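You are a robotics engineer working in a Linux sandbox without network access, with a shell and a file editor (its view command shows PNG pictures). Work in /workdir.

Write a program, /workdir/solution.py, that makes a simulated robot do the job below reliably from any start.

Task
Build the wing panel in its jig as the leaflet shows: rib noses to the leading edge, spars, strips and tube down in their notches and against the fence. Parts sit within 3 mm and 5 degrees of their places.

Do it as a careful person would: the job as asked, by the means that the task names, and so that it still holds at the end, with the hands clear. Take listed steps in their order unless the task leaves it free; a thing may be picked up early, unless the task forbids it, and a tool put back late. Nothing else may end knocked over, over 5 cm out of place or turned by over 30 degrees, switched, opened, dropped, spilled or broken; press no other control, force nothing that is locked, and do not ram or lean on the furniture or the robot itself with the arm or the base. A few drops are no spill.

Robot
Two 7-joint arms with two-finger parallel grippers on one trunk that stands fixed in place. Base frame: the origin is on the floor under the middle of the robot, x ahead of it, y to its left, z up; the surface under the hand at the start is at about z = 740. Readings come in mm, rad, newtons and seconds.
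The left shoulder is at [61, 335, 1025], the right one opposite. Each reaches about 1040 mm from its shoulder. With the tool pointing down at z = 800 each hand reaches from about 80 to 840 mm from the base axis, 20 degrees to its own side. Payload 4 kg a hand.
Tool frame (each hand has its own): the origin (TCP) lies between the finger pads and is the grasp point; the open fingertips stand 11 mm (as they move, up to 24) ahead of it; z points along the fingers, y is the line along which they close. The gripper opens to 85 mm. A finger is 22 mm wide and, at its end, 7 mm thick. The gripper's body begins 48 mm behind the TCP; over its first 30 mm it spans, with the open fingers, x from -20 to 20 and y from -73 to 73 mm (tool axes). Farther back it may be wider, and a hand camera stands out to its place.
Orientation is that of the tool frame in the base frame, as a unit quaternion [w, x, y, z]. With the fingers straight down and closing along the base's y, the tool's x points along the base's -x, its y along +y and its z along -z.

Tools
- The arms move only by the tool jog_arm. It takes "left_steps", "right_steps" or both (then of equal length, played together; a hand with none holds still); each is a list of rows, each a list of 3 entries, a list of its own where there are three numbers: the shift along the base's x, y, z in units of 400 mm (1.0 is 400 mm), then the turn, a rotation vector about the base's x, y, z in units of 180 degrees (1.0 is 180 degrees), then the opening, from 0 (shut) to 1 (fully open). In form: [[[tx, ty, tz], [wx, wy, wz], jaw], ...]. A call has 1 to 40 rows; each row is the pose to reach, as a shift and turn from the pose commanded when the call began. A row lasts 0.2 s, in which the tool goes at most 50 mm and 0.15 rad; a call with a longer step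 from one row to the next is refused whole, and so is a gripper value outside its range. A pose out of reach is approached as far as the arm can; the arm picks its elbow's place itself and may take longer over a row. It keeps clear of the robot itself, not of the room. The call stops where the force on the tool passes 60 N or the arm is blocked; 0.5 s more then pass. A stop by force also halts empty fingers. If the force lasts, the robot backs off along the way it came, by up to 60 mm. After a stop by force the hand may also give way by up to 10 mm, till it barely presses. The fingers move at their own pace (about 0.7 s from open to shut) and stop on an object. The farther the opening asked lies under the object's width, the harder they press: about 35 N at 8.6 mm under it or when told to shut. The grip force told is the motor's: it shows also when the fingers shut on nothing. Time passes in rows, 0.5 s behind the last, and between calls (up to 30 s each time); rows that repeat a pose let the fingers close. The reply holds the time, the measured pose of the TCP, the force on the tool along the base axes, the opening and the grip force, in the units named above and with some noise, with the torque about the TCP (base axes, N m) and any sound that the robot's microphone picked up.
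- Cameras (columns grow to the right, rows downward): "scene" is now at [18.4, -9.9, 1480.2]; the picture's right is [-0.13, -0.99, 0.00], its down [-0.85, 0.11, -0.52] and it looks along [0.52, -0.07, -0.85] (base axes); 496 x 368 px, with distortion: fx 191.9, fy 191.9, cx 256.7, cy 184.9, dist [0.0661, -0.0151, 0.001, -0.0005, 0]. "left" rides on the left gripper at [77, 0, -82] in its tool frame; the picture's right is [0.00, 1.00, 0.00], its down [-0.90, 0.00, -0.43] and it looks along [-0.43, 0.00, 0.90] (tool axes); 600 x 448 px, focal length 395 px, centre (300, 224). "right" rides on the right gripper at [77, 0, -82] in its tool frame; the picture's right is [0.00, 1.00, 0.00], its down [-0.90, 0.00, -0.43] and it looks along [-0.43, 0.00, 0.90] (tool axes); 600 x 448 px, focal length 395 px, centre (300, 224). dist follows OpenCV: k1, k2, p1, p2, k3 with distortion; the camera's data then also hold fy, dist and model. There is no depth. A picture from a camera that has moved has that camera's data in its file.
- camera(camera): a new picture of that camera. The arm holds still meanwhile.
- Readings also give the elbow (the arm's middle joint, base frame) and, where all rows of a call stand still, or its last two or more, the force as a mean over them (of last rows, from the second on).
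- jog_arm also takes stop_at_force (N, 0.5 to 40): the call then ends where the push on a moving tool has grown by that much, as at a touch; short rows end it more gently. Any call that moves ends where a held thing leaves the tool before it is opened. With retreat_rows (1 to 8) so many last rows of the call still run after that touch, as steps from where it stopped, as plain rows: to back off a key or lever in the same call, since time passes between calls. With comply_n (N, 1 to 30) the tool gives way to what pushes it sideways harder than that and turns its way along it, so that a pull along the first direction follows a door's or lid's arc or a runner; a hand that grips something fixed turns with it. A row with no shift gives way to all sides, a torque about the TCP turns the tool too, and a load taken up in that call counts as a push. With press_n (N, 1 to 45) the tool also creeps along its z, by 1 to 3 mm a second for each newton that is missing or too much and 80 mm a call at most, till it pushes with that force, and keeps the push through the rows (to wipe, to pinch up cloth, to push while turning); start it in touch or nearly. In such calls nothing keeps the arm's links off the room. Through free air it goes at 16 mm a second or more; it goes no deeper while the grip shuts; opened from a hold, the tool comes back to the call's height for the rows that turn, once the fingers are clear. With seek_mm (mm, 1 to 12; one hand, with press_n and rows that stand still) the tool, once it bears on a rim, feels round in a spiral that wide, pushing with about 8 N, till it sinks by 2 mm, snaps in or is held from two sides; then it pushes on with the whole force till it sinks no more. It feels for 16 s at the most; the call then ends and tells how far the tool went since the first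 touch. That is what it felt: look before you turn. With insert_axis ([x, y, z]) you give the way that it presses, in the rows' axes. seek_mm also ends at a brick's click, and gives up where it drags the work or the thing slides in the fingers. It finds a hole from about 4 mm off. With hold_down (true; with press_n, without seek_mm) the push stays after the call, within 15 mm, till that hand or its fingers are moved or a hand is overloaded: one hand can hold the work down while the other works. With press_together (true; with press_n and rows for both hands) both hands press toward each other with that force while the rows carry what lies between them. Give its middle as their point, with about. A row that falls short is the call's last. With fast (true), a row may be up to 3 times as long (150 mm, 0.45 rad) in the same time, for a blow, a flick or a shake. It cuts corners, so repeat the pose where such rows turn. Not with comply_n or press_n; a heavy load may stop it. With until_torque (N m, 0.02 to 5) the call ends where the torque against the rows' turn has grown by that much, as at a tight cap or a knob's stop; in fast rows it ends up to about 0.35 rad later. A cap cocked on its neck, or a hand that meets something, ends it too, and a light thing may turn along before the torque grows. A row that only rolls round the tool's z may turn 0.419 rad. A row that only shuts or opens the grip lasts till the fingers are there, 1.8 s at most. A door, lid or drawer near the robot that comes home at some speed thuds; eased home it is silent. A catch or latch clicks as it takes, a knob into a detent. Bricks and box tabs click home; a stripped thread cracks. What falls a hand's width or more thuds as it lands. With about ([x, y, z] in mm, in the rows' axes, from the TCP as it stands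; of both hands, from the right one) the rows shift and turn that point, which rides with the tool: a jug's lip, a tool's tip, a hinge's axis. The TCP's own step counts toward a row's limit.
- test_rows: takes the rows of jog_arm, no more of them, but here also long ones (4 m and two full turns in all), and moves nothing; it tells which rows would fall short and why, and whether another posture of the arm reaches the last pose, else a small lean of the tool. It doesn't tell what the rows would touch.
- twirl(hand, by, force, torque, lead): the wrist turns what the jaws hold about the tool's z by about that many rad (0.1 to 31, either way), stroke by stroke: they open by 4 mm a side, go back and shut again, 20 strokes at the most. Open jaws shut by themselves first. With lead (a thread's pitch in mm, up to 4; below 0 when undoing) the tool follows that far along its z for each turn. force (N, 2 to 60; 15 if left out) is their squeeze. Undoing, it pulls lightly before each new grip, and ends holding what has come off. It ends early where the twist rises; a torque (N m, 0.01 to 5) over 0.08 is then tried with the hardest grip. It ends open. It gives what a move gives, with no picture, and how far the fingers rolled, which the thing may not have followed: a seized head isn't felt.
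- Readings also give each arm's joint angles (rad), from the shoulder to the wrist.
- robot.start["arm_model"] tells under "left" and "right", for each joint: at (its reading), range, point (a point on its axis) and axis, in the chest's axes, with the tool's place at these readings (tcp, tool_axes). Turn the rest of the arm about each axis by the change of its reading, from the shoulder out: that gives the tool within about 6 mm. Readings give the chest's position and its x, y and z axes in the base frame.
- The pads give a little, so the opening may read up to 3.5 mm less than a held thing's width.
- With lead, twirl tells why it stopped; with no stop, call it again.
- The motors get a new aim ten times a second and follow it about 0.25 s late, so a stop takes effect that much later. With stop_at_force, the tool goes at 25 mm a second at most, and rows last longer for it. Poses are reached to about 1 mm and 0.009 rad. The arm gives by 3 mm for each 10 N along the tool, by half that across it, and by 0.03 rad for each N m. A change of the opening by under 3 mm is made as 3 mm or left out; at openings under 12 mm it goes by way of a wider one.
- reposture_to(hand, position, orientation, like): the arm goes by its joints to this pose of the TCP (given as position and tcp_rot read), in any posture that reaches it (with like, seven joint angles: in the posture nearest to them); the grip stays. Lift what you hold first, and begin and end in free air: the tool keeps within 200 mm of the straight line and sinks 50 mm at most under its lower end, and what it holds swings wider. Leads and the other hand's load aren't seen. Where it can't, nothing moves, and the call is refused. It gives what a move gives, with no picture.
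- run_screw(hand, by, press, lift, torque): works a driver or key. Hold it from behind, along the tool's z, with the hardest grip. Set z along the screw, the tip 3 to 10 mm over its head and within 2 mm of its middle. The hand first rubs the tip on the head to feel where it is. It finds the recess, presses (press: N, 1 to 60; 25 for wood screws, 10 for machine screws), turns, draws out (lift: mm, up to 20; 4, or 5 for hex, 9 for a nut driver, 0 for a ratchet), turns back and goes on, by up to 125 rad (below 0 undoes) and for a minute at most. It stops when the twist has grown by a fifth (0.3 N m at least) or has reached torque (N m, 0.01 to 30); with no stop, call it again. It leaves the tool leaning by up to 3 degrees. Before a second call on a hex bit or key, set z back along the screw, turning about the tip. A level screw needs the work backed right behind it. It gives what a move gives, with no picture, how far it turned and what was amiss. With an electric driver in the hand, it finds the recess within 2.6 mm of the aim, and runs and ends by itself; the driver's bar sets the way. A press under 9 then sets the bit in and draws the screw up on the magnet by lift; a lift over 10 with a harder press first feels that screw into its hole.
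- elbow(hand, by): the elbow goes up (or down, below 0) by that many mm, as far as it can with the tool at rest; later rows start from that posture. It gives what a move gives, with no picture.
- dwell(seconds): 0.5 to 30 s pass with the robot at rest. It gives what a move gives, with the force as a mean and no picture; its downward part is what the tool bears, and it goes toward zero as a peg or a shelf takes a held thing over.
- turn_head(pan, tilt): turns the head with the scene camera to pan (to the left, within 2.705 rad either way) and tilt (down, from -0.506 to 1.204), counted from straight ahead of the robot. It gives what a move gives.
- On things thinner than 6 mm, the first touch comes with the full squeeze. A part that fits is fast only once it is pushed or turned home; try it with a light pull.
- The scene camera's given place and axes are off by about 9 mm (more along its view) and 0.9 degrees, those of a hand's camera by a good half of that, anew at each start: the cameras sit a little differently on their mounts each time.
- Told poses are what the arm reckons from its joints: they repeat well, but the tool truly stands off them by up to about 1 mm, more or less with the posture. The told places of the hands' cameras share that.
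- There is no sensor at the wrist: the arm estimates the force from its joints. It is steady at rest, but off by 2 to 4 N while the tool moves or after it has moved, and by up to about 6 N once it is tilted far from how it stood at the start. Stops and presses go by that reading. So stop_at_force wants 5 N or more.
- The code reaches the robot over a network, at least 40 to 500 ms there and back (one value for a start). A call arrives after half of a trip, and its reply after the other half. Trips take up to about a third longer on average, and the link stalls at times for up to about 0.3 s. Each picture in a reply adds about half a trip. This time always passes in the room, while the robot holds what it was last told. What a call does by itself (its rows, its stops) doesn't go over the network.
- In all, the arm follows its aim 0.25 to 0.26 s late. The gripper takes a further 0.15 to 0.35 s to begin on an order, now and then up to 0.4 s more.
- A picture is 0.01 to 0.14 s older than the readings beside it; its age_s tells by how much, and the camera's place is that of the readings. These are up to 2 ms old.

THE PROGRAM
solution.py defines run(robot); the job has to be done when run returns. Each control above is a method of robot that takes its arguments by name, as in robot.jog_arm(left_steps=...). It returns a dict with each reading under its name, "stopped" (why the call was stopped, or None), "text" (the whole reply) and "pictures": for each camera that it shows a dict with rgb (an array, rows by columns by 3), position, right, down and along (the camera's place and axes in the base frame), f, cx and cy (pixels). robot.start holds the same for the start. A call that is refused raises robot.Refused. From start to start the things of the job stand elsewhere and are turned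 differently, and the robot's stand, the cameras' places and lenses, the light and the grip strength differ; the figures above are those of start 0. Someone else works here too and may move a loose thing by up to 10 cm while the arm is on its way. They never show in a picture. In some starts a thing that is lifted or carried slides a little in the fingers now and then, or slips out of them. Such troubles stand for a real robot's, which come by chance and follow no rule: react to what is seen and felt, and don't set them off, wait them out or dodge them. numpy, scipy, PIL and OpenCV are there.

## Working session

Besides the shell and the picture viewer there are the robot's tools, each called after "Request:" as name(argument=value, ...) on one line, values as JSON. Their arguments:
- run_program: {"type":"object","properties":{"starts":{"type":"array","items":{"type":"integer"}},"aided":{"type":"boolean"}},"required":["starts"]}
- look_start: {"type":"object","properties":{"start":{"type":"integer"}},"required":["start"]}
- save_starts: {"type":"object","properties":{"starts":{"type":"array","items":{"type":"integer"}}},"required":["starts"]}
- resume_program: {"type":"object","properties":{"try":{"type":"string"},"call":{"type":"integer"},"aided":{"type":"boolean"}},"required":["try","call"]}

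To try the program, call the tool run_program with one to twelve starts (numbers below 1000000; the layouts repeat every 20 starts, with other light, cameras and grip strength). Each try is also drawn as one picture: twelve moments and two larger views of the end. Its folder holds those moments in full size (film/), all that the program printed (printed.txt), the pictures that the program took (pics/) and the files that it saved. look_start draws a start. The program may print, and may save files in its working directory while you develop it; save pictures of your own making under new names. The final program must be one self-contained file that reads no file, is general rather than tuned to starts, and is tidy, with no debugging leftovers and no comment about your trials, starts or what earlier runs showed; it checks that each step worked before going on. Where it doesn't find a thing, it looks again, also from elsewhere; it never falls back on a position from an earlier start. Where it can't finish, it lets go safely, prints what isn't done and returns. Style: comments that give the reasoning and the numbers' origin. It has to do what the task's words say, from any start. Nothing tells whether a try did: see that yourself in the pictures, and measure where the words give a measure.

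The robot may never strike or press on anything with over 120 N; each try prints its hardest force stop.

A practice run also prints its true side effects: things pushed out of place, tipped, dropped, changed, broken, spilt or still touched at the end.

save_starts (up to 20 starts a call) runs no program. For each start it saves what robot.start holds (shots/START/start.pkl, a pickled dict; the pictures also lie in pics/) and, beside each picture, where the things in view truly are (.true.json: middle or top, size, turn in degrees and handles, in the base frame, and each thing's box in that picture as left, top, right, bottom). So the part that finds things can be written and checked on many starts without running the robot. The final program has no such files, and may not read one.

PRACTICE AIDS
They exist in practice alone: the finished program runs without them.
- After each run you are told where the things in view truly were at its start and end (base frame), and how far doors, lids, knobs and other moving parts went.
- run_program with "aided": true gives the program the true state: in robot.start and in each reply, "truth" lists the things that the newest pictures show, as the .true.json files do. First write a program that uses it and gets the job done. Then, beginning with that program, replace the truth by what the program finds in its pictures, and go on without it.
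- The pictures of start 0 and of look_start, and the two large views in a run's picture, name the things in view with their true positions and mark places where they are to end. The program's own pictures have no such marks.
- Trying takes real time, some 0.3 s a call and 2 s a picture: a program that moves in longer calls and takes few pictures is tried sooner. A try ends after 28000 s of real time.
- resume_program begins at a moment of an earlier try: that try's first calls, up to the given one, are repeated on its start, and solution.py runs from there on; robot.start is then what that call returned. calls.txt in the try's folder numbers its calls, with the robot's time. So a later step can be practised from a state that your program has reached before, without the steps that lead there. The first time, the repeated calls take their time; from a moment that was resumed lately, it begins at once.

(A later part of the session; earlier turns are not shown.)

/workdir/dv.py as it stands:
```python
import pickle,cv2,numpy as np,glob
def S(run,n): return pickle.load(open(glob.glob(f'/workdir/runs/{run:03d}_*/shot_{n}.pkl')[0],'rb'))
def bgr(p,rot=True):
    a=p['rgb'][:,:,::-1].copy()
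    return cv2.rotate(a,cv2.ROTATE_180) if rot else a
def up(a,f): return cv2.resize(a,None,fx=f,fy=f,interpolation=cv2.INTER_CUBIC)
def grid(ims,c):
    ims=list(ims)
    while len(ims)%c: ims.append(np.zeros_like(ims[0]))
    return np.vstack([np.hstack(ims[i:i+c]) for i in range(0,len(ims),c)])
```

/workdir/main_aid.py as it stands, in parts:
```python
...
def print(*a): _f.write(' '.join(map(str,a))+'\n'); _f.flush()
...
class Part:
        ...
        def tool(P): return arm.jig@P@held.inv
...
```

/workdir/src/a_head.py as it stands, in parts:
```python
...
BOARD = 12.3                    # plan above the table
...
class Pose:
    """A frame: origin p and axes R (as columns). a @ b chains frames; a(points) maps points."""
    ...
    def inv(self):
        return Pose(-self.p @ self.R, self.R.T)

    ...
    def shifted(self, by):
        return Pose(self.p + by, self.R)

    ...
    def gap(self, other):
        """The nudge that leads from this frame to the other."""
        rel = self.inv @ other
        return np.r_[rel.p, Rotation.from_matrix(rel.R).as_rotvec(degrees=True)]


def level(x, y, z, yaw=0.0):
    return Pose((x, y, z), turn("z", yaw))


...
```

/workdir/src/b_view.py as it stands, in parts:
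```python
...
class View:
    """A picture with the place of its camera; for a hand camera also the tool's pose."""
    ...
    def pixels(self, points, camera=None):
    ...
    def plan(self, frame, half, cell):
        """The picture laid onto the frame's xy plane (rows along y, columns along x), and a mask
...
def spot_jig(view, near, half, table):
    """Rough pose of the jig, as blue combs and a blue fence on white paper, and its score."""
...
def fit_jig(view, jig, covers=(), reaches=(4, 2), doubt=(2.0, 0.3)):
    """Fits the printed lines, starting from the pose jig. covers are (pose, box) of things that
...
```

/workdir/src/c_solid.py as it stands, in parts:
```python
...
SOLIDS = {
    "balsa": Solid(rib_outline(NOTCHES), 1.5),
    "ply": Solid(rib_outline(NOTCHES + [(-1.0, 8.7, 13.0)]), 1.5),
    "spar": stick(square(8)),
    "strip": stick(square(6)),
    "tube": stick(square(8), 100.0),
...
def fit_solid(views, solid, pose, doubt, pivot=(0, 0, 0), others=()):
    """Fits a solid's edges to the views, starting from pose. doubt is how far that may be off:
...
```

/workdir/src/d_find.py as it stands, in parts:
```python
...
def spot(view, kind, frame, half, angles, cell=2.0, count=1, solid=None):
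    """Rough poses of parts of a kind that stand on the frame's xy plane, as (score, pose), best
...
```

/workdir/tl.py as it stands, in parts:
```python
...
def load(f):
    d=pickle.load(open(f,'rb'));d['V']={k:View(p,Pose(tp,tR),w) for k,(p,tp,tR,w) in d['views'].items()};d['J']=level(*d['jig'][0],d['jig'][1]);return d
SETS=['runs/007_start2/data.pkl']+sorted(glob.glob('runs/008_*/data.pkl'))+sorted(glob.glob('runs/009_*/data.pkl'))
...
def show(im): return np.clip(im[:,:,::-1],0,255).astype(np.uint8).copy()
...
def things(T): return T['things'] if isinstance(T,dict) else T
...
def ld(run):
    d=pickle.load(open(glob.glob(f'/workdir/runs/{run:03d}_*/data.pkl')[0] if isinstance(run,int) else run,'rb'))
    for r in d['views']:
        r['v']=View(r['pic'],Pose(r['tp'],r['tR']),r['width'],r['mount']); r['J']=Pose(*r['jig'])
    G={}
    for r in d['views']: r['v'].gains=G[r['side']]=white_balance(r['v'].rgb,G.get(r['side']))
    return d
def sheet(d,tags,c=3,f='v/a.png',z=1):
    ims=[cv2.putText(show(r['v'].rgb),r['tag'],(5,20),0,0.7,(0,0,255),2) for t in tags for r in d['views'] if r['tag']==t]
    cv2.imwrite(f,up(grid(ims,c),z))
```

```bash
cd /workdir && cat main_aid.py tl.py t9.py
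```

```text
import pickle
_f=open('log.txt','w')
def print(*a): _f.write(' '.join(map(str,a))+'\n'); _f.flush()
KIND={'plywood rib':'ply','balsa rib':'balsa','trailing edge':'trailing','leading edge':'leading','carbon strip':'strip','spruce spar':'spar','brass joiner tube':'tube'}
REST={'ply':16,'balsa':16,'spar':12,'strip':12,'leading':12,'trailing':12,'tube':0,'tip':0}
WIDTH={'ply':3,'balsa':3,'spar':8,'strip':6,'leading':12,'trailing':25,'tube':8,'tip':28}
class Part:
    def __init__(s,name,kind,place,spots,toe):
        s.name,s.kind,s.place,s.spots,s.toe=name,kind,place,spots,toe
        s.solid=SOLIDS[kind]; s.rib=kind in('ply','balsa'); s.stick=not s.rib and kind!='tip'
BAYS=[(0,y) for y in (20,60,100)]
def parts():
    y=0.75
    return ([Part('lower spar','spar',level(27,y,BED),BAYS[:2],1.0)]
      +[Part(f'rib {k+1}','ply' if k<3 else 'balsa',level(0,Y,BED),[(13,0)],23.5 if k==0 else 17) for k,Y in enumerate(STATIONS)]
      +[Part('LE','leading',level(81.5,y,BED),BAYS[:2],-1),Part('TE','trailing',level(-88,y,BED),BAYS[:2],-2),
        Part('tube','tube',level(-1,115.75,BED+13),[(0,-15.75)],1.5),
        Part('tip','tip',level(-3,-181.5,BED),[(-55,1)],6),
        Part('top spar','spar',level(27,y,BED+19.7),BAYS,-2),
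        Part('front strip','strip',level(55,y,BED+17.3),BAYS,-2),Part('rear strip','strip',level(-38,y,BED+13.3),BAYS,-2)])
def run(robot):
    np.set_printoptions(precision=2,suppress=True,linewidth=170)
    arms={s:Arm(robot,s) for s in ('left','right')}
    rough,sc=spot_jig(View(robot.start['pictures']['scene']),(550,0),(350,550),740)
    data={'views':[],'j7':[]}
    def look(arm,tag,**kw):
        rep=robot.camera(camera=arm.side); p=rep['pictures'][arm.side]
        T=rep.get('truth'); T=T['things'] if isinstance(T,dict) else T
        data['views'].append(dict(tag=tag,side=arm.side,pic=p,tp=arm.pose.p,tR=arm.pose.R,width=arm.width,mount=arm.mount,truth=T,jig=(arm.jig.p,arm.jig.R),**kw))
        data['j7'].append((arm.side,arm.twist(arm.pose)[0],arm.reply[arm.side+'_joint angles'][6],hand_angles(arm.pose.R)))
        for t in T: 
            if t['tilt']>1 and 'after' not in tag: print('   TILT',tag,t['name'],t['centre'],t['yaw'],t['tilt'])
        return View(p,arm.pose,arm.width,arm.mount),T
    def fly(arm,pose,low=None,**kw):
        z=rough.p[2]+95
        arm.move(Pose((*arm.aim.p[:2],max(arm.aim.p[2],z)),arm.aim.R),Pose((*pose.p[:2],max(pose.p[2],z)),pose.R),pose,**kw)
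    for a in arms.values(): a.unwind()
    for arm in (arms['right'],arms['left']):
        s=arm.sign; views=[]; arm.jig=rough
        for x,y,d,yaw,lean,jaw in [(0,s*40,260,180,-25,85),(-10,s*60,220,-s*90,20,20),(-20,s*80,220,180,15,20),(-10,s*60,220,s*90,-35,85)]:
            pose=arm.viewpoint(rough((x,y,0)),d,yaw,lean)
            fly(arm,pose,rest=4,jaw=jaw)
            views.append((look(arm,'cal')[0],rough))
        arm.mount,arm.jig,e=calibrate(views,740)
        print(arm.side,arm.mount,arm.jig.p,round(arm.jig.yaw,2),round(e,2))
        fly(arm,arm.viewpoint(rough((-20,s*340,0)),450,180,-25),rest=4); look(arm,'wide')
        fly(arm,arm.viewpoint(rough((-180,s*100,0)),450,180,-25),rest=4); look(arm,'front')
        fly(arm,arm.home)
    T0=robot.start['truth']; T0=T0['things'] if isinstance(T0,dict) else T0
    tips=[t for v in data['views'] for t in v['truth'] or [] if 'tip' in t['name']]
    print('tip',tips[:1])
    stock=[(KIND[t['name']],level(*t['centre'][:2],0,t['yaw']+90)) for t in T0 if t['name'] in KIND]
    stock.sort(key=lambda kp:abs(kp[1].p[1]-rough.p[1]))
    placed=[]; last=None
    try:
      for part in parts():
        if part.kind=='tip': continue
        arm=arms['left' if part.stick else 'right']
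        if last and last is not arm: fly(last,last.home)
        last=arm
        i=[k for k,_ in stock].index(part.kind); pose=stock.pop(i)[1]
        table=arm.jig.p[2]-BOARD
        pose.p[2]=table+REST[part.kind]
        if part.kind=='tube' and abs(wrap(pose.yaw+90-170))>90: pose=pose@level(0,0,0,180)
        flip=180 if abs(wrap(pose.yaw+(90 if part.stick else 180)-180))>100 else 0
        heading=(90 if part.stick else 180)+flip
        fly(arm,arm.viewpoint(pose((0,0,10)),215,pose.yaw+heading,-14),rest=4,jaw=WIDTH[part.kind]+10)
        view,T=look(arm,part.name+' before',kind=part.kind,pose=(pose.p,pose.R))
        near=[t for t in T if KIND.get(t['name'])==part.kind]
        if min([np.linalg.norm(t['centre'][:2]-pose.p[:2]) for t in near]+[999])>3: print('MOVED?',pose.p,near)
        found,share=fit_solid([view],part.solid,pose,(6,6,0,0,0,3))
        print(f"{arm.reply['time']:.0f}",part.name,'found',pose.gap(found)[[0,1,5]],share)
        pose=found
        place=arm.jig@part.place
        cands=sorted(((abs(l)+12*n,l,sp) for n,sp in enumerate(part.spots) for l in range(-40,41,2)),key=lambda c:c[0])
        for _,lean,spot in cands:
            R=hand_axes(heading,lean)
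            rise=11*abs(np.sin(np.radians(lean)))*(0.3 if part.stick and part.kind!='tube' else 1)
            G=Pose(np.array([*spot,part.toe+rise])-FINGERTIP*R[:,2],R)
            if all(arm.reaches(P.shifted((0,0,50))@G,720) for P in (pose,place)): break
        else: raise Trouble('reach')
        g=pose@G
        fly(arm,g.shifted((0,0,30))); arm.settle(g.shifted((0,0,30)))
        r=arm.go(g,pace=5,stop=10)
        arm.grip(0)
        held=arm.pose.inv@pose
        print('  lean',lean,spot,'pick',r,G.inv.gap(held),arm.width,arm.reply[arm.side+'_gripper_force'],arm.force)
        held=Pose(held.p,G.inv.R); c=held((*spot,part.toe+4)); held=held.shifted((0,-c[1],0))
        look(arm,part.name+' gripped',kind=part.kind,held=(held.p,held.R))
        r=arm.go(arm.aim.shifted((0,0,15)),pace=5)
        up=arm.aim.shifted((0,0,rough.p[2]+62-(arm.aim@held).p[2]))
        r=arm.go(up,rest=2)
        if r: print('  LIFT',r)
        look(arm,part.name+' lifted',kind=part.kind,held=(held.p,held.R))
        def tool(P): return arm.jig@P@held.inv
        def at(x,y,z): return tool(level(x,y,z))
        X,Y,Z=part.place.p
        if part.stick:
            way=at(-62,Y-5,62)
            r=arm.go(Pose((way.p[0],*up.p[1:]),up.R),way,pace=30)
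            if r: print('  CARRY',r)
            arm.settle(at(-62,Y-5,30))
            r=arm.go(at(-62,Y+5,30),pace=0.6,stop=5)
            touch=(arm.jig.inv@arm.pose@held).p
            print('  fence',bool(r),touch[1]-Y-0.75,arm.force)
            if r: held=held@Pose((0,Y+0.75-touch[1],0))
            arm.go(arm.aim.shifted((0,-3,0)),at(-62,Y-2,48),at(X,Y,48),pace=12)
        else:
            r=arm.go(at(X,Y,62),pace=30)
            if r: print('  CARRY',r)
        hover=44
        arm.settle(at(X,Y,hover),0.15); arm.go(arm.aim,rest=2)
        view,T=look(arm,part.name+' hover',kind=part.kind,held=(held.p,held.R))
        P,share=fit_solid([view],part.solid,arm.pose@held,(2.5,0,0,0,0,1) if part.stick else (3,2.5,0,0,0,1),pivot=(*spot,0))
        J,sj=fit_jig(view,arm.jig,[(P,part.solid.box)]+[(arm.jig@q.place,q.solid.box) for q in placed])
        print('  inhand',(arm.pose@held).gap(P)[[0,1,5]],share,'jig',arm.jig.gap(J),round(sj,2),arm.width)
        held=arm.pose.inv@P
        if sj>0.5: arm.jig=level(*J(part.place.p*(1,1,0)),J.yaw)@Pose(-part.place.p*(1,1,0))
        mouth={'rib':22}.get(part.name[:3],42 if part.stick else 30)
        arm.settle(at(X+(1.6*np.sign(X) if part.kind in ('leading','trailing') else 0),Y,mouth),0.12 if part.stick else 0.25)
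        print('  settled',part.place.gap(arm.jig.inv@arm.pose@held))
        if part.kind in ('leading','trailing'):
            arm.go(at(X+1.6*np.sign(X),Y,17),pace=3,stop=8); arm.go(at(X+0.2*np.sign(X),Y,16.5))
        r=arm.go(at(X,Y,Z-1.5),pace=2,stop=8)
        print('  down',bool(r),part.place.gap(arm.jig.inv@arm.pose@held),arm.force,arm.width)
        if part.name=='rib 1': arm.go(arm.aim.shifted((0,0,1)))
        arm.grip(WIDTH[part.kind]+5)
        r=arm.go(arm.aim.shifted((0,0,12)),pace=4); r=arm.go(arm.aim.shifted((0,0,45)),rest=3)
        view,T=look(arm,part.name+' after',kind=part.kind)
        want=arm.jig@part.place
        near=sorted([t for t in T if KIND.get(t['name'])==part.kind],key=lambda t:np.linalg.norm(t['centre']-want.p))[:1]
        for t in near: print('  TRUTH',np.r_[t['centre'][:2],t['foot_top_z'][0]]-want.p,t['yaw'],t['tilt'],t['foot_top_z'])
        placed.append(part)
        print('  odd',[(t['name'][:3],t['centre'],t['yaw'],t['tilt']) for t in T if t['tilt']>1])
      fly(last,last.home)
      arm=arms['right']
      for y in (0,-150):
        fly(arm,arm.viewpoint(rough((0,y,0)),260,180,-20),rest=4,jaw=85); look(arm,'end')
      fly(arm,arm.home)
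    finally:
        pickle.dump(data,open('data.pkl','wb'))
import pickle,time,glob
exec(''.join(open(f).read() for f in sorted(glob.glob('/workdir/src/[a-y]_*.py'))))
np.set_printoptions(precision=2,suppress=True,linewidth=170)
from dv import up,grid
def load(f):
    d=pickle.load(open(f,'rb'));d['V']={k:View(p,Pose(tp,tR),w) for k,(p,tp,tR,w) in d['views'].items()};d['J']=level(*d['jig'][0],d['jig'][1]);return d
SETS=['runs/007_start2/data.pkl']+sorted(glob.glob('runs/008_*/data.pkl'))+sorted(glob.glob('runs/009_*/data.pkl'))
def cal(d):
    for h in ('left','right'):
        m,j,e=calibrate([(d['V'][f'{h}_cal{k}'],d['J']) for k in range(4) if f'{h}_cal{k}' in d['V']],740);d[h]=(m,j,e)
        for k,v in d['V'].items():
            if k.startswith(h): v.camera=v.told.nudged(m)
def show(im): return np.clip(im[:,:,::-1],0,255).astype(np.uint8).copy()
KIND={'plywood rib':'ply','balsa rib':'balsa','trailing edge':'trailing','leading edge':'leading','carbon strip':'strip','spruce spar':'spar','brass joiner tube':'tube'}
def things(T): return T['things'] if isinstance(T,dict) else T
def tpose(t):
    return level(*t['centre'][:2],t['foot_top_z'][0],t['yaw']+90)
def draw(v,solid,pose,z=2,im=None,col=(0,0,255),others=()):
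    im=up(show(v.rgb),z) if im is None else im
    p,t=solid.edges(v,pose,others)
    for q in v.pixels(pose(p)): cv2.circle(im,tuple(np.rint(((q+0.5)*z-0.5)*16).astype(int).tolist()),14,col,-1,cv2.LINE_AA,4)
    return im
def ld(run):
    d=pickle.load(open(glob.glob(f'/workdir/runs/{run:03d}_*/data.pkl')[0] if isinstance(run,int) else run,'rb'))
    for r in d['views']:
        r['v']=View(r['pic'],Pose(r['tp'],r['tR']),r['width'],r['mount']); r['J']=Pose(*r['jig'])
    G={}
    for r in d['views']: r['v'].gains=G[r['side']]=white_balance(r['v'].rgb,G.get(r['side']))
    return d
def sheet(d,tags,c=3,f='v/a.png',z=1):
    ims=[cv2.putText(show(r['v'].rgb),r['tag'],(5,20),0,0.7,(0,0,255),2) for t in tags for r in d['views'] if r['tag']==t]
    cv2.imwrite(f,up(grid(ims,c),z))
from tl import *
for f in sorted(glob.glob('runs/01[23]_*/data.pkl')):
    d=ld(f)
    for r in d['views'][:12]:
        v=r['v'];J=r['J'];tab=J.p[2]-BOARD; out=''
        jobs=[]
        if r['tag']=='wide' and r['side']=='right': jobs=[(k,(0,-370),16,(170,190),np.arange(-45,46,2),n+1) for k,n in(('ply',3),('balsa',6))]
        if r['tag']=='wide' and r['side']=='left': jobs=[(k,(0,330),12,(150,150),np.arange(60,121,1),n+1) for k,n in(('spar',2),('strip',2),('leading',1),('trailing',1))]
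        if r['tag']=='front': jobs=[('tube',(-200,0),0,(100,300),np.arange(0,180,3),2),('tip',(-200,0),0,(100,300),np.arange(0,360,3),2)]
        for k,c,z,half,ang,n in jobs:
            t0=time.process_time()
            F=spot(v,k,level(*(J.p[:2]+c),tab+z),half,ang,2.0,n)
            out+=f' |{k[:4]}'
            for sc,P in F:
                T=[tpose(t) for q in d['views'][:12] for t in q['truth'] if KIND.get(t['name'])==k]
                e=min([np.r_[Q.gap(P)[:2],(P.yaw-Q.yaw+90)%180-90] for Q in T],key=lambda e:np.hypot(*e[:2]),default=np.zeros(3))
                ok=np.abs(e[:2]).min()<3 and np.abs(e).max()<40
                out+=f" {sc:.2f}"+("x" if not ok else "" if np.abs(e).max()<9 else str(np.round(e).astype(int)))
        if jobs: print(f[9:16],r['side'][0],out,round(time.process_time()-t0,1))
```

View /workdir/start0/pics/000_scene.png

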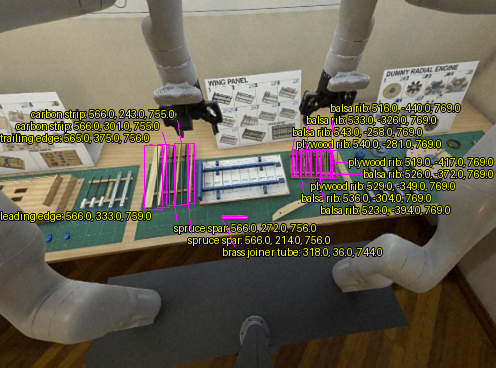

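```bash
cd /workdir && ls runs shots v pics | head -150; cat dv.py; nproc; python -c "
from tl import *
d=ld('runs/013_start2/data.pkl')
print([r['tag'] for r in d['views']][:20])
sheet(d,['wide','front'],2,'v/a.png')
"
```

```text
pics:

runs:
002_start1
003_start0
004_start0
005_start0
006_start0
007_start2
007_start6
008_start14
008_start15
008_start6
009_start0
010_start0
011_start0
012_start0
013_start15
013_start18
013_start2
013_start21
013_start4
013_start6

shots:
0
1
10
11
12
13
14
15
16
17
18
19
2
3
4
5
6
7
8
9

v:
a.png
b.png
c.png
sc0.png
sc1.png
import pickle,cv2,numpy as np,glob
def S(run,n): return pickle.load(open(glob.glob(f'/workdir/runs/{run:03d}_*/shot_{n}.pkl')[0],'rb'))
def bgr(p,rot=True):
    a=p['rgb'][:,:,::-1].copy()
    return cv2.rotate(a,cv2.ROTATE_180) if rot else a
def up(a,f): return cv2.resize(a,None,fx=f,fy=f,interpolation=cv2.INTER_CUBIC)
def grid(ims,c):
    ims=list(ims)
    while len(ims)%c: ims.append(np.zeros_like(ims[0]))
    return np.vstack([np.hstack(ims[i:i+c]) for i in range(0,len(ims),c)])
2
['cal', 'cal', 'cal', 'cal', 'wide', 'front', 'cal', 'cal', 'cal', 'cal', 'wide', 'front', 'lower spar before', 'lower spar gripped', 'lower spar lifted', 'lower spar hover', 'lower spar after', 'rib 1 before', 'rib 1 gripped', 'rib 1 lifted']
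```

View /workdir/v/a.png

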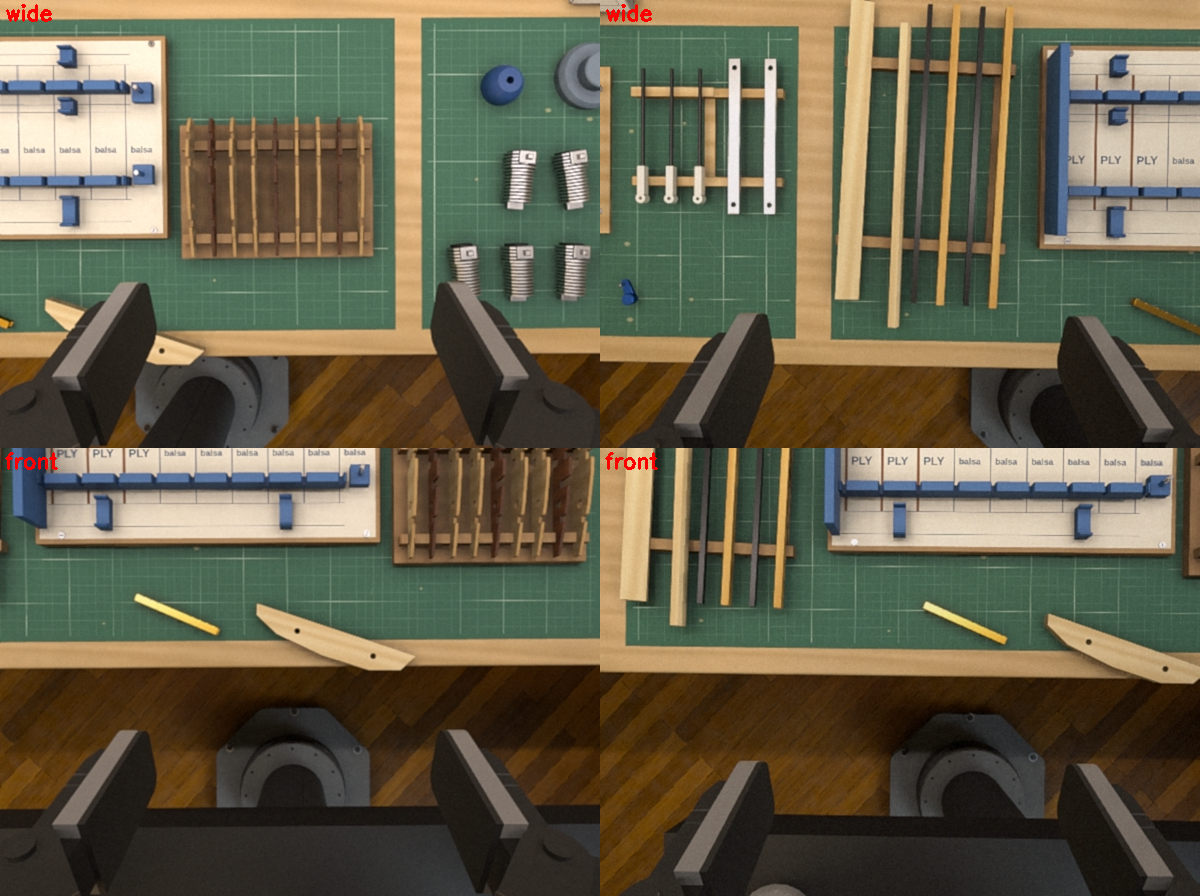

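```bash
cd /workdir && head -40 runs/013_start2/log.txt | cut -c1-170; cat t5.py; grep -h "lean" runs/013_start*/log.txt | awk '{print $2}' | sort -n | uniq -c | tr '\n' ' '
```

```text
right [ 2.03  3.76 -3.29 -0.35  0.03 -0.01] [606.3   94.79 751.99] 0.01 0.32
left [-4.48 -3.95  0.46 -0.05 -0.28 -0.46] [606.16  96.25 751.46] -0.0 0.5
tip []
90 lower spar found [ 1.55  0.17 -0.52] [0.99 1.  ]
  lean 0 (0, 20) pick None [-0.15 -0.01 -0.05 -0.23  0.22 -0.23] 8.1 38.9 [-1.3  1.3 -0.4]
  fence True -1.039872132577571 [-1.2 -0.1 -0.9]
  inhand [0.84 0.   0.16] [0.76 0.  ] jig [ 0.58  0.15  0.95 -0.09 -0.03  0.  ] 1.0 8.1
  settled [-0.13  0.35 32.76  0.16  0.16  0.  ]
  down False [ 0.21  0.08  2.32 -0.   -0.16  0.  ] [-3.8  2.6  6.5] 8.1
  TRUTH [-0.74 -1.15 -0.13] -90.0 0 [762.0, 770.0]
  odd []
132 rib 1 found [ 0.07 -0.71  0.26] [0.77 0.77]
  lean -30 (13, 0) pick None [-0.74 -0.67  0.08 -0.3   0.13  0.06] 3.0 32.9 [-0.1 -0.6  1.8]
  inhand [ 0.08 -0.87  0.67] [0.7  0.87] jig [-0.19 -0.11  0.1   0.06  0.07  0.01] 1.0 3.0
  settled [ 0.2   0.06 12.53  0.23 -0.02  0.23]
  down True [ 0.2  -0.61  6.23  0.15 -0.02  0.09] [-1.3 -1.8  2.7] 3.0
  TRUTH [-0.05  0.32  0.04] -90.0 0 [762.0, 789.0]
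  odd []
161 rib 2 found [ 0.25 -0.82  0.33] [0.75 0.75]
  lean -20 (13, 0) pick None [-0.07  0.17 -0.11 -0.05  0.15 -0.03] 3.0 33.6 [-0.7  0.4  0.9]
  inhand [ 0.1  -0.32  0.3 ] [0.81 0.8 ] jig [ 0.2  -0.07 -0.06  0.   -0.01  0.03] 1.0 3.0
  settled [-0.13 -0.22 12.06 -0.11 -0.04  0.23]
  down False [ 0.27  0.38 -0.24 -0.11 -0.04  0.23] [-0.7 -1.2  2.2] 3.0
  TRUTH [-0.2   1.39  0.09] -90.0 0 [762.0, 789.0]
  odd []
191 rib 3 found [-0.32 -0.65  0.29] [0.78 0.82]
  lean -12 (13, 0) pick None [ 0.11  0.21 -0.27 -0.09 -0.29  0.05] 3.3 33.8 [0.3 0.4 0.6]
  inhand [ 0.12 -0.15  0.05] [0.92 0.7 ] jig [ 0.12  0.16 -0.09 -0.04  0.06 -0.04] 0.91 3.0
  settled [-0.61  0.43 12.95  0.1   0.29  0.16]
  down False [-0.01  0.13  0.05  0.1   0.29  0.16] [-0.3  0.1  3.8] 3.0
  TRUTH [-0.41  0.22  0.24] -90.0 0 [762.0, 789.0]
  odd []
219 rib 4 found [-0.17 -0.87  0.29] [1.   0.71]
  lean -6 (13, 0) pick None [-0.34 -0.32 -0.5   0.01  0.07  0.06] 3.0 33.7 [ 0.7 -0.1  0.4]
  inhand [-0.42 -0.22  0.09] [0.96 0.66] jig [-0.21 -0.24 -0.18  0.02  0.07  0.  ] 0.96 3.0
  settled [-0.19 -0.48 12.27 -0.01 -0.07  0.19]
  down False [-0.2   0.23 -0.03  0.11 -0.07  0.08] [ 0.7 -0.3  3.9] 3.0
  TRUTH [-0.21  0.47  0.4 ] -90.0 0 [762.0, 789.0]
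  odd []
245 rib 5 found [-0.14 -0.91  0.31] [0.97 0.8 ]
from tl import *
import sys
# part pose in tool frame from the truth, gripped / lifted / hover
for f in sorted(glob.glob(f'runs/{sys.argv[1]}_*/data.pkl')):
    d=pickle.load(open(f,'rb')); V=d['views']
    out=[]
    for i,r in enumerate(V):
        if not r['tag'].endswith('gripped'): continue
        row=[]
        for q in V[i:i+3]:
            if 'held' not in q: continue
            P=Pose(q['tp'],q['tR'])@Pose(*q['held']); S=SOLIDS[q['kind']]; c=P((S.box[0]+S.box[1])/2)
            t=min([t for t in q['truth'] if KIND.get(t['name'])==q['kind']],key=lambda t:np.linalg.norm(t['centre']-c),default=None)
            if t: row.append((np.round((t['centre']-c)@P.R,1).tolist(),t['tilt']))
        if max(np.abs(a).max() for a,b in row)>2.6 or max(b for a,b in row)>0: print(f[5:17],r['tag'],row)
      1 -30       1 -28       2 -20       2 -18       2 -14       2 -12       1 -10       3 -8       1 -6       2 -4       1 -2      64 0 
```

```bash
cd /workdir && cat > t11.py <<'E'
from tl import *
import json
for s in range(20):
    st=pickle.load(open(f'shots/{s}/start.pkl','rb'))
    J,sc=spot_jig(View(st['pictures']['scene']),(550,0),(350,550),740)
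    T={}
    for f in glob.glob(f'shots/{s}/pics/*.true.json')+glob.glob(f'shots/{s}/*.true.json'):
        for t in things(json.load(open(f))): T[(t['name'],tuple(np.round(t['centre'])))]=t
    T=list(T.values())
    def c(n): 
        a=[t for t in T if n in t['name']]
        return (np.round(np.mean([t['centre'][:2] for t in a],0)-J.p[:2]).astype(int).tolist(),sorted({round(t['yaw']) for t in a})) if a else None
    print(s,np.round(J.p[:2]).astype(int),round(sc,2),'rib',c('rib'),'tube',c('tube'),'LE',c('leading'),'TE',c('trailing'),'spar',c('spar'))
E
python t11.py
```

```text
0 [514   0] 1.07 rib ([15, -349], [-99]) tube ([-196, 36], [83]) LE ([52, 333], [0]) TE ([51, 375], [0]) spar ([52, 243], [0])
1 [502 -44] 1.12 rib ([-119, -343], [-92]) tube ([-184, 133], [133]) LE ([-59, 370], [-5]) TE ([-55, 412], [-5]) spar ([-66, 281], [-5])
2 [618  84] 1.1 rib ([-76, -317], [-90]) tube ([-210, 36], [-113]) LE ([-53, 348], [178]) TE ([-25, 398], [-2]) spar ([-30, 266], [-2])
3 [554 -96] 1.1 rib ([-33, -380], [-106]) tube ([-199, 163], [-66]) LE ([-52, 362], [2]) TE ([-53, 404], [2]) spar ([-49, 272], [2])
4 [454  32] 1.05 rib ([-26, -364], [-76]) tube ([-166, 99], [15]) LE ([-51, 344], [1]) TE ([-52, 386], [1]) spar ([-50, 254], [1])
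5 [506  96] 1.01 rib ([-100, -349], [-91]) tube ([-187, 78], [-27]) LE ([-15, 355], [14]) TE ([-26, 396], [14]) spar ([7, 268], [14])
6 [ 650 -100] 1.05 rib ([44, -389], [-117]) tube ([-165, 40], [118]) LE ([-24, 362], [-1]) TE ([-23, 404], [-1]) spar ([-25, 272], [-1])
7 [650  48] 1.03 rib ([-46, -372], [-96]) tube ([-191, 142], [-78]) LE ([-25, 348], [-2]) TE ([-23, 390], [-2]) spar ([-29, 258], [-2])
8 [494   0] 1.12 rib ([-5, -391], [-79]) tube ([-186, 148], [22]) LE ([-36, 368], [-3]) TE ([-34, 410], [-3]) spar ([-42, 278], [-3])
9 [602 -92] 0.92 rib ([-91, -379], [-103]) tube ([-187, 70], [146]) LE ([-8, 349], [-9]) TE ([-1, 390], [-9]) spar ([-22, 260], [-9])
10 [658 -60] 1.11 rib ([-82, -347], [-90]) tube ([-178, 90], [46]) LE ([-67, 370], [-3]) TE ([-66, 412], [-3]) spar ([-72, 280], [-3])
11 [610 -16] 1.11 rib ([-2, -357], [-66]) tube ([-163, -70], [117]) LE ([-35, 379], [0]) TE ([-35, 421], [0]) spar ([-36, 289], [0])
12 [510  32] 1.13 rib ([-2, -384], [-105]) tube ([-201, 107], [35]) LE ([-67, 385], [5]) TE ([-71, 427], [5]) spar ([-60, 296], [5])
13 [614  56] 1.14 rib ([54, -351], [-86]) tube ([-197, 50], [-25]) LE ([-41, 339], [5]) TE ([-44, 381], [5]) spar ([-32, 249], [5])
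14 [ 490 -112] 1.18 rib ([20, -369], [-91]) tube ([-212, 98], [-98]) LE ([-32, 383], [6]) TE ([-37, 425], [6]) spar ([-22, 293], [6])
15 [682   8] 1.05 rib ([-8, -393], [-98]) tube ([-206, 105], [131]) LE ([20, 353], [12]) TE ([11, 394], [12]) spar ([38, 264], [12])
16 [650   0] 1.06 rib ([-7, -393], [-91]) tube ([-172, 187], [-91]) LE ([-21, 385], [-3]) TE ([-19, 427], [-3]) spar ([-26, 295], [-3])
17 [574  56] 1.14 rib ([47, -364], [-85]) tube ([-208, 33], [44]) LE ([-61, 329], [1]) TE ([-62, 371], [1]) spar ([-58, 239], [1])
18 [658  64] 1.06 rib ([16, -377], [-104]) tube ([-190, 30], [-111]) LE ([37, 331], [-5]) TE ([40, 372], [-5]) spar ([28, 241], [-5])
19 [662 -72] 1.08 rib ([-80, -325], [-80]) tube ([-197, 102], [-77]) LE ([-57, 378], [-13]) TE ([-48, 419], [-13]) spar ([-77, 290], [-13])
```

```bash
cd /workdir && python t5.py 013; cat > t12.py <<'E'
from tl import *
res={}
for f in sorted(glob.glob('runs/01[23]_*/data.pkl')):
    d=ld(f)
    for r in d['views']:
        if not r['tag'].endswith('hover'): continue
        v=r['v'];k=r['kind'];S=SOLIDS[k];P0=v.tool@Pose(*r['held'])
        rib=k in('ply','balsa')
        piv=(13,0,22) if rib else (0,-15.75 if k=='tube' else 20,4)
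        doubt=(3,2.5,8,0,4,1) if rib else (2.5,0,8,3,0,1)
        row=[]
        for dz in (0,4):
            P,sh=fit_solid([v],S,P0.shifted((0,0,dz)),doubt,pivot=piv)
            g=(P0@Pose(piv)).gap(P@Pose(piv)); row+=[g[2],g[4] if rib else g[3],*sh]
        res.setdefault(k,[]).append(row)
        if max(abs(row[0]),abs(row[4]))>1.5: print(f[9:16],r['tag'],np.array(row))
for k,a in res.items():
    a=np.array(a); print(k,len(a),'med',np.median(a,0),'sd',a.std(0))
E
python t12.py
```

```text
013_start15/ rib 1 gripped [([-0.3, 1.1, -0.9], 0), ([0.0, 0.3, -0.0], 1), ([0.2, 0.7, -0.2], 1)]
013_start15/ rib 2 gripped [([0.2, 0.5, -0.0], 0), ([-0.3, 0.5, -0.7], 1), ([-0.8, 1.1, -0.2], 1)]
013_start15/ rib 3 gripped [([0.8, 0.4, -0.0], 1), ([0.7, 0.5, -0.5], 1), ([-0.0, 0.4, -0.4], 0)]
013_start15/ rib 5 gripped [([0.2, 0.6, -0.1], 1), ([0.3, 0.3, -0.7], 1), ([-0.0, 0.8, -0.3], 0)]
013_start15/ rib 7 gripped [([0.2, 0.9, -0.0], 1), ([-0.7, 0.4, -1.1], 1), ([0.1, 0.5, -0.4], 0)]
013_start15/ rib 9 gripped [([-0.2, 1.2, 0.2], 1), ([0.0, 1.1, -1.1], 1), ([0.3, 0.3, -0.1], 0)]
013_start15/ LE gripped [([-0.0, -0.7, 0.1], 0), ([-0.3, -0.2, -0.4], 0), ([-0.3, -1.4, 0.1], 1)]
013_start15/ tube gripped [([-0.4, 0.2, -0.1], 1), ([-0.6, 0.9, -0.0], 1), ([-0.3, 1.2, -0.4], 1)]
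013_start18/ rib 1 gripped [([1.1, -0.6, -0.4], 4), ([0.2, 1.1, -59.6], 0), ([35.0, -451.2, -39.9], 0)]
013_start18/ rib 2 gripped [([0.4, -0.5, -0.3], 1), ([0.1, -0.5, -1.5], 0), ([0.5, -0.2, -1.0], 0)]
013_start18/ rib 4 gripped [([0.4, -0.4, -0.4], 1), ([-0.7, -0.3, -1.7], 1), ([1.0, -0.2, -0.5], 1)]
013_start18/ rib 5 gripped [([0.5, 0.0, -0.4], 0), ([1.1, 0.1, -0.9], 0), ([1.2, -0.1, -1.4], 1)]
013_start18/ rib 6 gripped [([1.0, 0.3, -0.4], 1), ([1.0, -0.3, -1.5], 1), ([0.8, -0.3, -1.3], 0)]
013_start18/ rib 8 gripped [([0.4, 0.5, -0.3], 1), ([1.3, 0.5, -0.8], 0), ([0.5, -0.5, -0.6], 0)]
013_start18/ LE gripped [([0.1, -1.8, 0.1], 0), ([0.6, -1.5, 0.0], 1), ([0.5, -1.4, 0.4], 1)]
013_start2/d rib 3 gripped [([0.3, 0.9, 0.3], 1), ([0.2, 0.3, -0.6], 1), ([-0.1, 0.3, -0.2], 1)]
013_start2/d rib 4 gripped [([0.2, 0.5, 0.5], 1), ([-0.6, 0.5, -0.3], 1), ([-1.0, 0.2, -0.1], 1)]
013_start2/d rib 5 gripped [([0.1, 0.4, 0.7], 1), ([-0.1, -0.3, 0.1], 1), ([0.1, 0.4, -0.4], 1)]
013_start2/d rib 6 gripped [([-0.1, 0.6, 0.6], 0), ([0.3, 0.4, -1.4], 0), ([-0.1, -0.1, -3.7], 1)]
013_start2/d rib 8 gripped [([0.4, -0.5, 0.4], 0), ([0.1, 0.4, 0.1], 0), ([-0.1, 0.6, 0.4], 1)]
013_start2/d rib 9 gripped [([0.3, -0.3, 0.4], 1), ([-0.4, 0.1, -0.1], 1), ([-0.1, 0.4, 0.2], 1)]
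013_start2/d LE gripped [([0.4, -1.0, -0.1], 1), ([0.1, -1.2, -0.2], 1), ([-0.3, -2.3, -0.4], 1)]
013_start2/d TE gripped [([-0.1, 0.7, 0.5], 0), ([-0.2, 0.1, 0.4], 0), ([-0.1, -1.7, 0.5], 1)]
013_start2/d tube gripped [([0.2, 1.3, 0.3], 0), ([0.5, 1.0, -0.2], 0), ([-0.3, -0.8, -1.1], 2)]
013_start2/d rear strip gripped [([-0.2, 1.2, -0.2], 91), ([-0.0, 0.6, -0.2], 91), ([-0.3, -1.6, -0.8], 91)]
013_start21/ lower spar gripped [([-0.1, -2.8, 0.4], 0), ([-0.1, -2.7, 0.6], 0), ([0.0, -1.3, -0.1], 0)]
013_start21/ rib 1 gripped [([-0.5, 0.2, -0.2], 2), ([-0.7, -0.1, -1.1], 1), ([0.0, 0.1, -0.4], 1)]
013_start21/ rib 2 gripped [([-0.3, -0.8, 0.1], 1), ([-1.0, -0.9, -0.1], 0), ([-0.5, -0.1, -0.4], 0)]
013_start21/ rib 3 gripped [([-0.6, -0.1, 0.1], 1), ([-0.7, -0.1, -0.4], 0), ([-0.7, -0.2, -0.0], 0)]
013_start21/ rib 5 gripped [([-1.1, -0.2, -0.2], 1), ([-0.4, -0.5, -0.4], 0), ([-0.4, -0.3, -0.7], 0)]
013_start21/ LE gripped [([0.3, 1.6, 0.2], 3), ([0.0, 0.8, 0.0], 3), ([0.4, -1.3, 0.6], 2)]
013_start21/ top spar gripped [([-0.0, -7.2, -0.3], 0), ([0.3, -6.7, -0.4], 0), ([-0.1, -7.2, 0.3], 0)]
013_start4/d rib 1 gripped [([-0.3, 0.4, 0.2], 1), ([0.5, 0.3, -0.7], 1), ([0.1, -0.4, -0.4], 0)]
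013_start4/d rib 2 gripped [([0.5, -0.3, 0.8], 1), ([0.3, -0.4, 0.2], 0), ([-0.0, 0.3, 0.0], 0)]
013_start4/d rib 5 gripped [([0.2, -0.4, 0.1], 1), ([0.1, -0.4, -0.4], 0), ([0.1, 0.3, -0.5], 0)]
013_start4/d rib 7 gripped [([0.0, -0.1, 0.4], 1), ([0.3, -0.3, -0.1], 1), ([0.6, 0.2, -0.1], 0)]
013_start4/d LE gripped [([-0.0, 0.6, 0.9], 2), ([-0.4, 0.5, 1.7], 2), ([-0.2, -0.6, 1.8], 2)]
013_start4/d tube gripped [([-0.1, 1.7, 0.9], 0), ([-0.3, 1.5, 0.6], 0), ([0.2, -0.6, 0.9], 1)]
013_start6/d rib 1 gripped [([0.1, -0.6, -0.3], 2), ([-0.1, 0.0, -0.4], 1), ([-3.0, -13.4, -38.7], 90)]
start0/ lower spar hover [-2.16 -2.81  1.    0.   -2.09 -2.73  1.    0.  ]
start0/ rib 4 hover [0.08 0.75 0.97 0.89 2.24 2.32 1.   0.81]
start0/ rib 7 hover [0.36 0.96 0.97 0.87 7.43 2.38 0.93 0.73]
start0/ TE hover [ 0.2   0.6   0.86  0.    2.8  -2.55  0.73  0.  ]
start0/ tube hover [-3.37 -1.04  0.88  0.88 -3.36 -1.03  0.88  0.88]
start0/ front strip hover [-4.63 -0.62  0.92  0.   -4.58 -0.59  0.92  0.  ]
start0/ rear strip hover [-1.74 -6.1   0.96  0.   -2.44 -6.58  0.96  0.  ]
start15 rib 2 hover [-5.92  0.72  0.97  0.83 -5.84  0.92  0.97  0.83]
start15 rib 6 hover [0.21 0.69 0.93 0.83 2.91 3.89 0.94 0.73]
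start15 rib 7 hover [-0.32  0.19  0.97  0.87  3.43  3.11  0.97  0.6 ]
start15 tube hover [ 0.67 -0.34  0.76  0.8   1.67  0.99  0.71  0.75]
start15 front strip hover [-5.13 -1.41  0.86  0.   -4.02 -0.04  0.85  0.  ]
start15 rear strip hover [-5.61 -1.95  0.75  0.   -6.59 -2.95  0.72  0.  ]
start18 rib 1 hover [  1.17 -15.33   0.69   0.65   2.44 -12.91   0.67   0.5 ]
start18 rib 2 hover [10.74  5.82  0.66  0.21  1.57  2.48  0.58  0.57]
start18 rib 3 hover [1.82 3.42 0.5  0.62 2.49 3.09 0.36 0.76]
start18 rib 4 hover [3.62 0.91 0.69 0.63 8.4  4.08 0.68 0.6 ]
start18 rib 5 hover [5.53 2.9  0.62 0.61 9.89 4.12 0.65 0.63]
start18 rib 6 hover [2.79 2.36 0.7  0.68 2.79 2.39 0.7  0.68]
start18 rib 8 hover [1.43 1.6  0.65 0.79 2.25 2.07 0.66 0.82]
start18 rib 9 hover [-0.29  0.69  0.6   0.76  2.3   2.71  0.59  0.66]
start18 tube hover [-4.12  2.74  1.    0.56 -5.96 -6.96  1.    0.56]
start18 front strip hover [-1.59 -1.1   0.94  0.   -1.94 -1.39  0.97  0.  ]
start18 rear strip hover [-1.56 -1.54  0.89  0.    1.98  4.21  0.85  0.  ]
start2/ lower spar hover [ 3.18 -0.64  0.96  0.    3.21 -0.61  0.95  0.  ]
start2/ rib 1 hover [4.2  1.97 0.73 0.87 5.73 2.71 0.73 0.9 ]
start2/ rib 2 hover [ -9.3   -4.71   0.9    0.85 -11.06  -2.42   0.92   0.82]
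start2/ rib 4 hover [-3.9   2.78  0.9   0.77 -4.25 -3.65  0.94  0.53]
start2/ rib 5 hover [2.11 2.37 0.84 0.79 3.52 3.18 0.9  0.79]
start2/ rib 8 hover [1.67 1.17 0.91 0.8  3.4  3.49 0.91 0.73]
start2/ rib 9 hover [-1.47 -0.05  0.93  0.84 -5.6  -5.78  0.93  0.74]
start2/ LE hover [-2.95  1.25  0.73  0.   -2.86  1.17  0.74  0.  ]
start2/ tube hover [-11.4    0.71   0.71   0.56  -6.24  -6.53   0.97   0.56]
start2/ front strip hover [-5.41 -3.1   0.91  0.   -5.16 -2.83  0.93  0.  ]
start2/ rear strip hover [-6.98 -2.18  0.91  0.   -6.98 -2.19  0.92  0.  ]
start21 lower spar hover [3.11 3.9  0.8  0.   3.33 4.28 0.81 0.  ]
start21 rib 1 hover [ 6.97  3.69  0.8   0.79 16.22  3.33  0.92  0.7 ]
start21 rib 2 hover [10.96  4.84  0.87  0.86 10.75  5.26  0.9   0.82]
start21 rib 3 hover [2.13 1.93 0.94 0.89 2.01 1.76 0.94 0.87]
start21 rib 5 hover [ 1.04  0.91  0.96  0.89  3.51 -1.01  0.93  0.53]
start21 LE hover [-1.16  0.21  0.82  0.    6.21 -2.22  0.63  0.  ]
start21 tube hover [-1.81 -0.34  0.84  0.88 -1.9  -0.34  0.84  0.88]
start21 top spar hover [-2.28 -0.83  0.78  0.   -2.05 -0.64  0.79  0.  ]
start21 rear strip hover [-1.89 -1.14  0.89  0.   -1.72 -1.    0.89  0.  ]
start4/ rib 2 hover [-1.15  0.08  0.95  0.85 -2.53 -5.76  0.83  0.63]
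start4/ rib 4 hover [0.71 1.   1.   0.85 2.18 2.1  1.   0.78]
start4/ rib 8 hover [-0.08  0.53  1.    0.93  1.61  1.55  1.    0.85]
start4/ rib 9 hover [-0.6   1.05  1.    0.93 -2.58 -5.2   1.    0.41]
start4/ LE hover [ 2.31 -1.15  0.72  0.   -1.5  -5.79  0.68  0.  ]
start4/ tube hover [-2.45 -1.21  0.89  0.89 -4.73 -6.17  0.96  0.89]
start4/ top spar hover [-2.16 -0.5   0.99  0.   -2.11 -0.45  0.99  0.  ]
start4/ front strip hover [3.66 0.24 0.83 0.   4.13 0.67 0.83 0.  ]
start4/ rear strip hover [-3.14 -1.46  0.93  0.   -3.2  -1.42  0.94  0.  ]
start6/ rib 1 hover [ 1.26 -2.14  0.77  0.73  9.6  -3.79  0.54  0.45]
spar 13 med [0.81 0.66 0.96 0.   0.82 0.7  0.96 0.  ] sd [1.72 1.52 0.08 0.   1.72 1.58 0.07 0.  ]
ply 19 med [0.24 0.72 0.94 0.85 0.62 0.92 0.92 0.82] sd [4.69 4.45 0.14 0.16 5.82 4.06 0.18 0.16]
balsa 36 med [-0.16  0.81  0.96  0.86  0.62  1.16  0.95  0.75] sd [1.52 0.73 0.11 0.08 3.01 2.64 0.11 0.14]
leading 6 med [-0.3   0.68  0.83  0.   -0.27  0.43  0.79  0.  ] sd [1.65 0.91 0.08 0.   2.87 2.55 0.11 0.  ]
trailing 6 med [0.15 0.41 0.94 0.   0.19 0.18 0.89 0.  ] sd [0.17 0.22 0.05 0.   0.97 1.05 0.08 0.  ]
tube 6 med [-2.91 -0.34  0.86  0.84 -4.04 -3.6   0.92  0.81] sd [3.74 1.34 0.09 0.15 2.72 3.28 0.1  0.15]
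strip 12 med [-2.52 -1.43  0.9   0.   -2.82 -1.2   0.9   0.  ] sd [2.92 1.52 0.08 0.   3.28 2.42 0.09 0.  ]
```

```bash
cd /workdir && cat > t13.py <<'E'
from tl import *
for f in SETS:
    d=pickle.load(open(f,'rb')); print(f,list(d['views'])[:40])
E
python t13.py | cut -c1-420; cat > t14.py <<'E'
from tl import *
ims=[]
for f in sorted(glob.glob('runs/01[23]_*/data.pkl')):
    d=ld(f)
    r=d['views'][5];v=r['v'];J=r['J'];tab=J.p[2]-BOARD
    (sc,P),=spot(v,'tip',level(*(J.p[:2]+(-200,-100)),tab),(100,300),np.arange(0,360,3))
    P,sh=fit_solid([v],SOLIDS['tip'],P,(8,5,0,0,0,4))
    print(f[9:16],round(sc,2),sh,(J.inv@P).p,round(P.yaw))
    im,m=v.plan(P@Pose((0,0,12)),(110,30),0.25); im=show(im)
    for x,z in SOLIDS['tip'].outline: cv2.circle(im,(int(x*4+440),int((15-z)*4+120)),2,(0,0,255),-1)
    for x in(-45,45): cv2.circle(im,(int(x*4+440),120),1,(0,0,255),-1)
    ims.append(im)
cv2.imwrite('v/a.png',grid(ims[:4],1))
E
python t14.py
```

```text
runs/007_start2/data.pkl ['right_wide', 'right_front', 'right_cal0', 'right_cal1', 'right_cal2', 'right_cal3', 'right_part0', 'right_part2', 'right_part3', 'right_part5', 'left_wide', 'left_front', 'left_cal0', 'left_cal1', 'left_cal2', 'left_cal3', 'left_part9', 'left_part10', 'left_part11', 'left_part12', 'left_part13', 'left_part14', 'left_part15']
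runs/008_start14/data.pkl ['right_wide', 'right_front', 'right_cal0', 'right_cal1', 'right_cal2', 'right_cal3', 'right_part0', 'right_part3', 'right_part5', 'left_wide', 'left_front', 'left_cal0', 'left_cal1', 'left_cal2', 'left_cal3', 'left_part9', 'left_part10', 'left_part11', 'left_part14', 'left_part15']
runs/008_start15/data.pkl ['right_wide', 'right_front', 'right_cal0', 'right_cal1', 'right_cal2', 'right_cal3', 'right_part0', 'right_part3', 'right_part5', 'left_wide', 'left_front', 'left_cal0', 'left_cal1', 'left_cal2', 'left_cal3', 'left_part9', 'left_part10', 'left_part11', 'left_part14', 'left_part15']
runs/008_start6/data.pkl ['right_wide', 'right_front', 'right_cal0', 'right_cal1', 'right_cal2', 'right_cal3', 'right_part0', 'right_part3', 'right_part5', 'left_wide', 'left_front', 'left_cal0', 'left_cal1', 'left_cal2', 'left_cal3', 'left_part9', 'left_part10', 'left_part11', 'left_part14', 'left_part15']
start0/ 0.45 [0.92 0.7 ] [-182.43 -185.33  -12.3 ] 111
start15 0.34 [0.93 0.69] [-180.63 -125.94  -12.3 ] -80
start18 0.47 [0.88 0.68] [-185.77 -269.81  -12.3 ] 121
start2/ 0.46 [1.   0.87] [-233.11 -157.6   -12.3 ] -109
start21 0.49 [0.66 0.48] [-180.87  -89.21  -12.3 ] -79
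start4/ 0.48 [0.64 0.65] [-191.48  -69.1   -12.3 ] -87
start6/ 0.21 [0.95 0.78] [-186.69 -203.02  -12.3 ] 114
```

View /workdir/v/a.png

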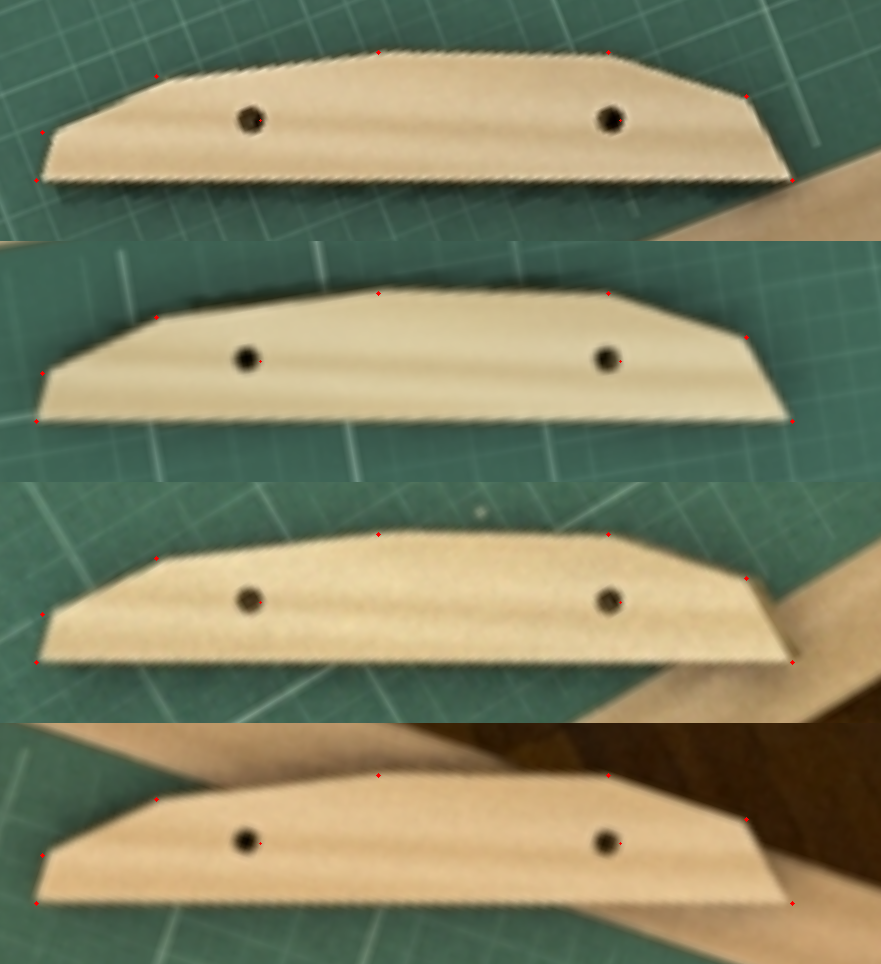

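```bash
cd /workdir && cat > t15.py <<'E'
from tl import *
ims=[]
for f in ['runs/012_start0/data.pkl','runs/013_start4/data.pkl']:
    d=ld(f)
    for tag,X in (('rib 9 after',42),('rib 9 after',-48),('rib 6 hover',42),('rib 7 hover',-48)):
        r=[r for r in d['views'] if r['tag']==tag][0]; v=r['v']
        J,s=fit_jig(v,r['J'])
        c=v.pixels(J((X,-181.5,18))); z=6; w=28
        M=np.float32([[z,0,z*(w-c[0])],[0,z,z*(w-c[1])]])
        im=cv2.warpAffine(show(v.rgb*1.3),M,(2*w*z*3//4+40,2*w*z),flags=cv2.INTER_CUBIC)
        for Z in (9.7,25.7):
          for a in np.arange(0,360,45):
            q=v.pixels(J((X+3*np.cos(np.radians(a)),-181.5+3*np.sin(np.radians(a)),Z)))
            cv2.circle(im,tuple(np.rint(M@np.r_[q,1]).astype(int).tolist()),1,(0,0,255),-1)
        ims.append(im)
cv2.imwrite('v/a.png',grid(ims,4))
E
python t15.py
```

```text
(no output)
```

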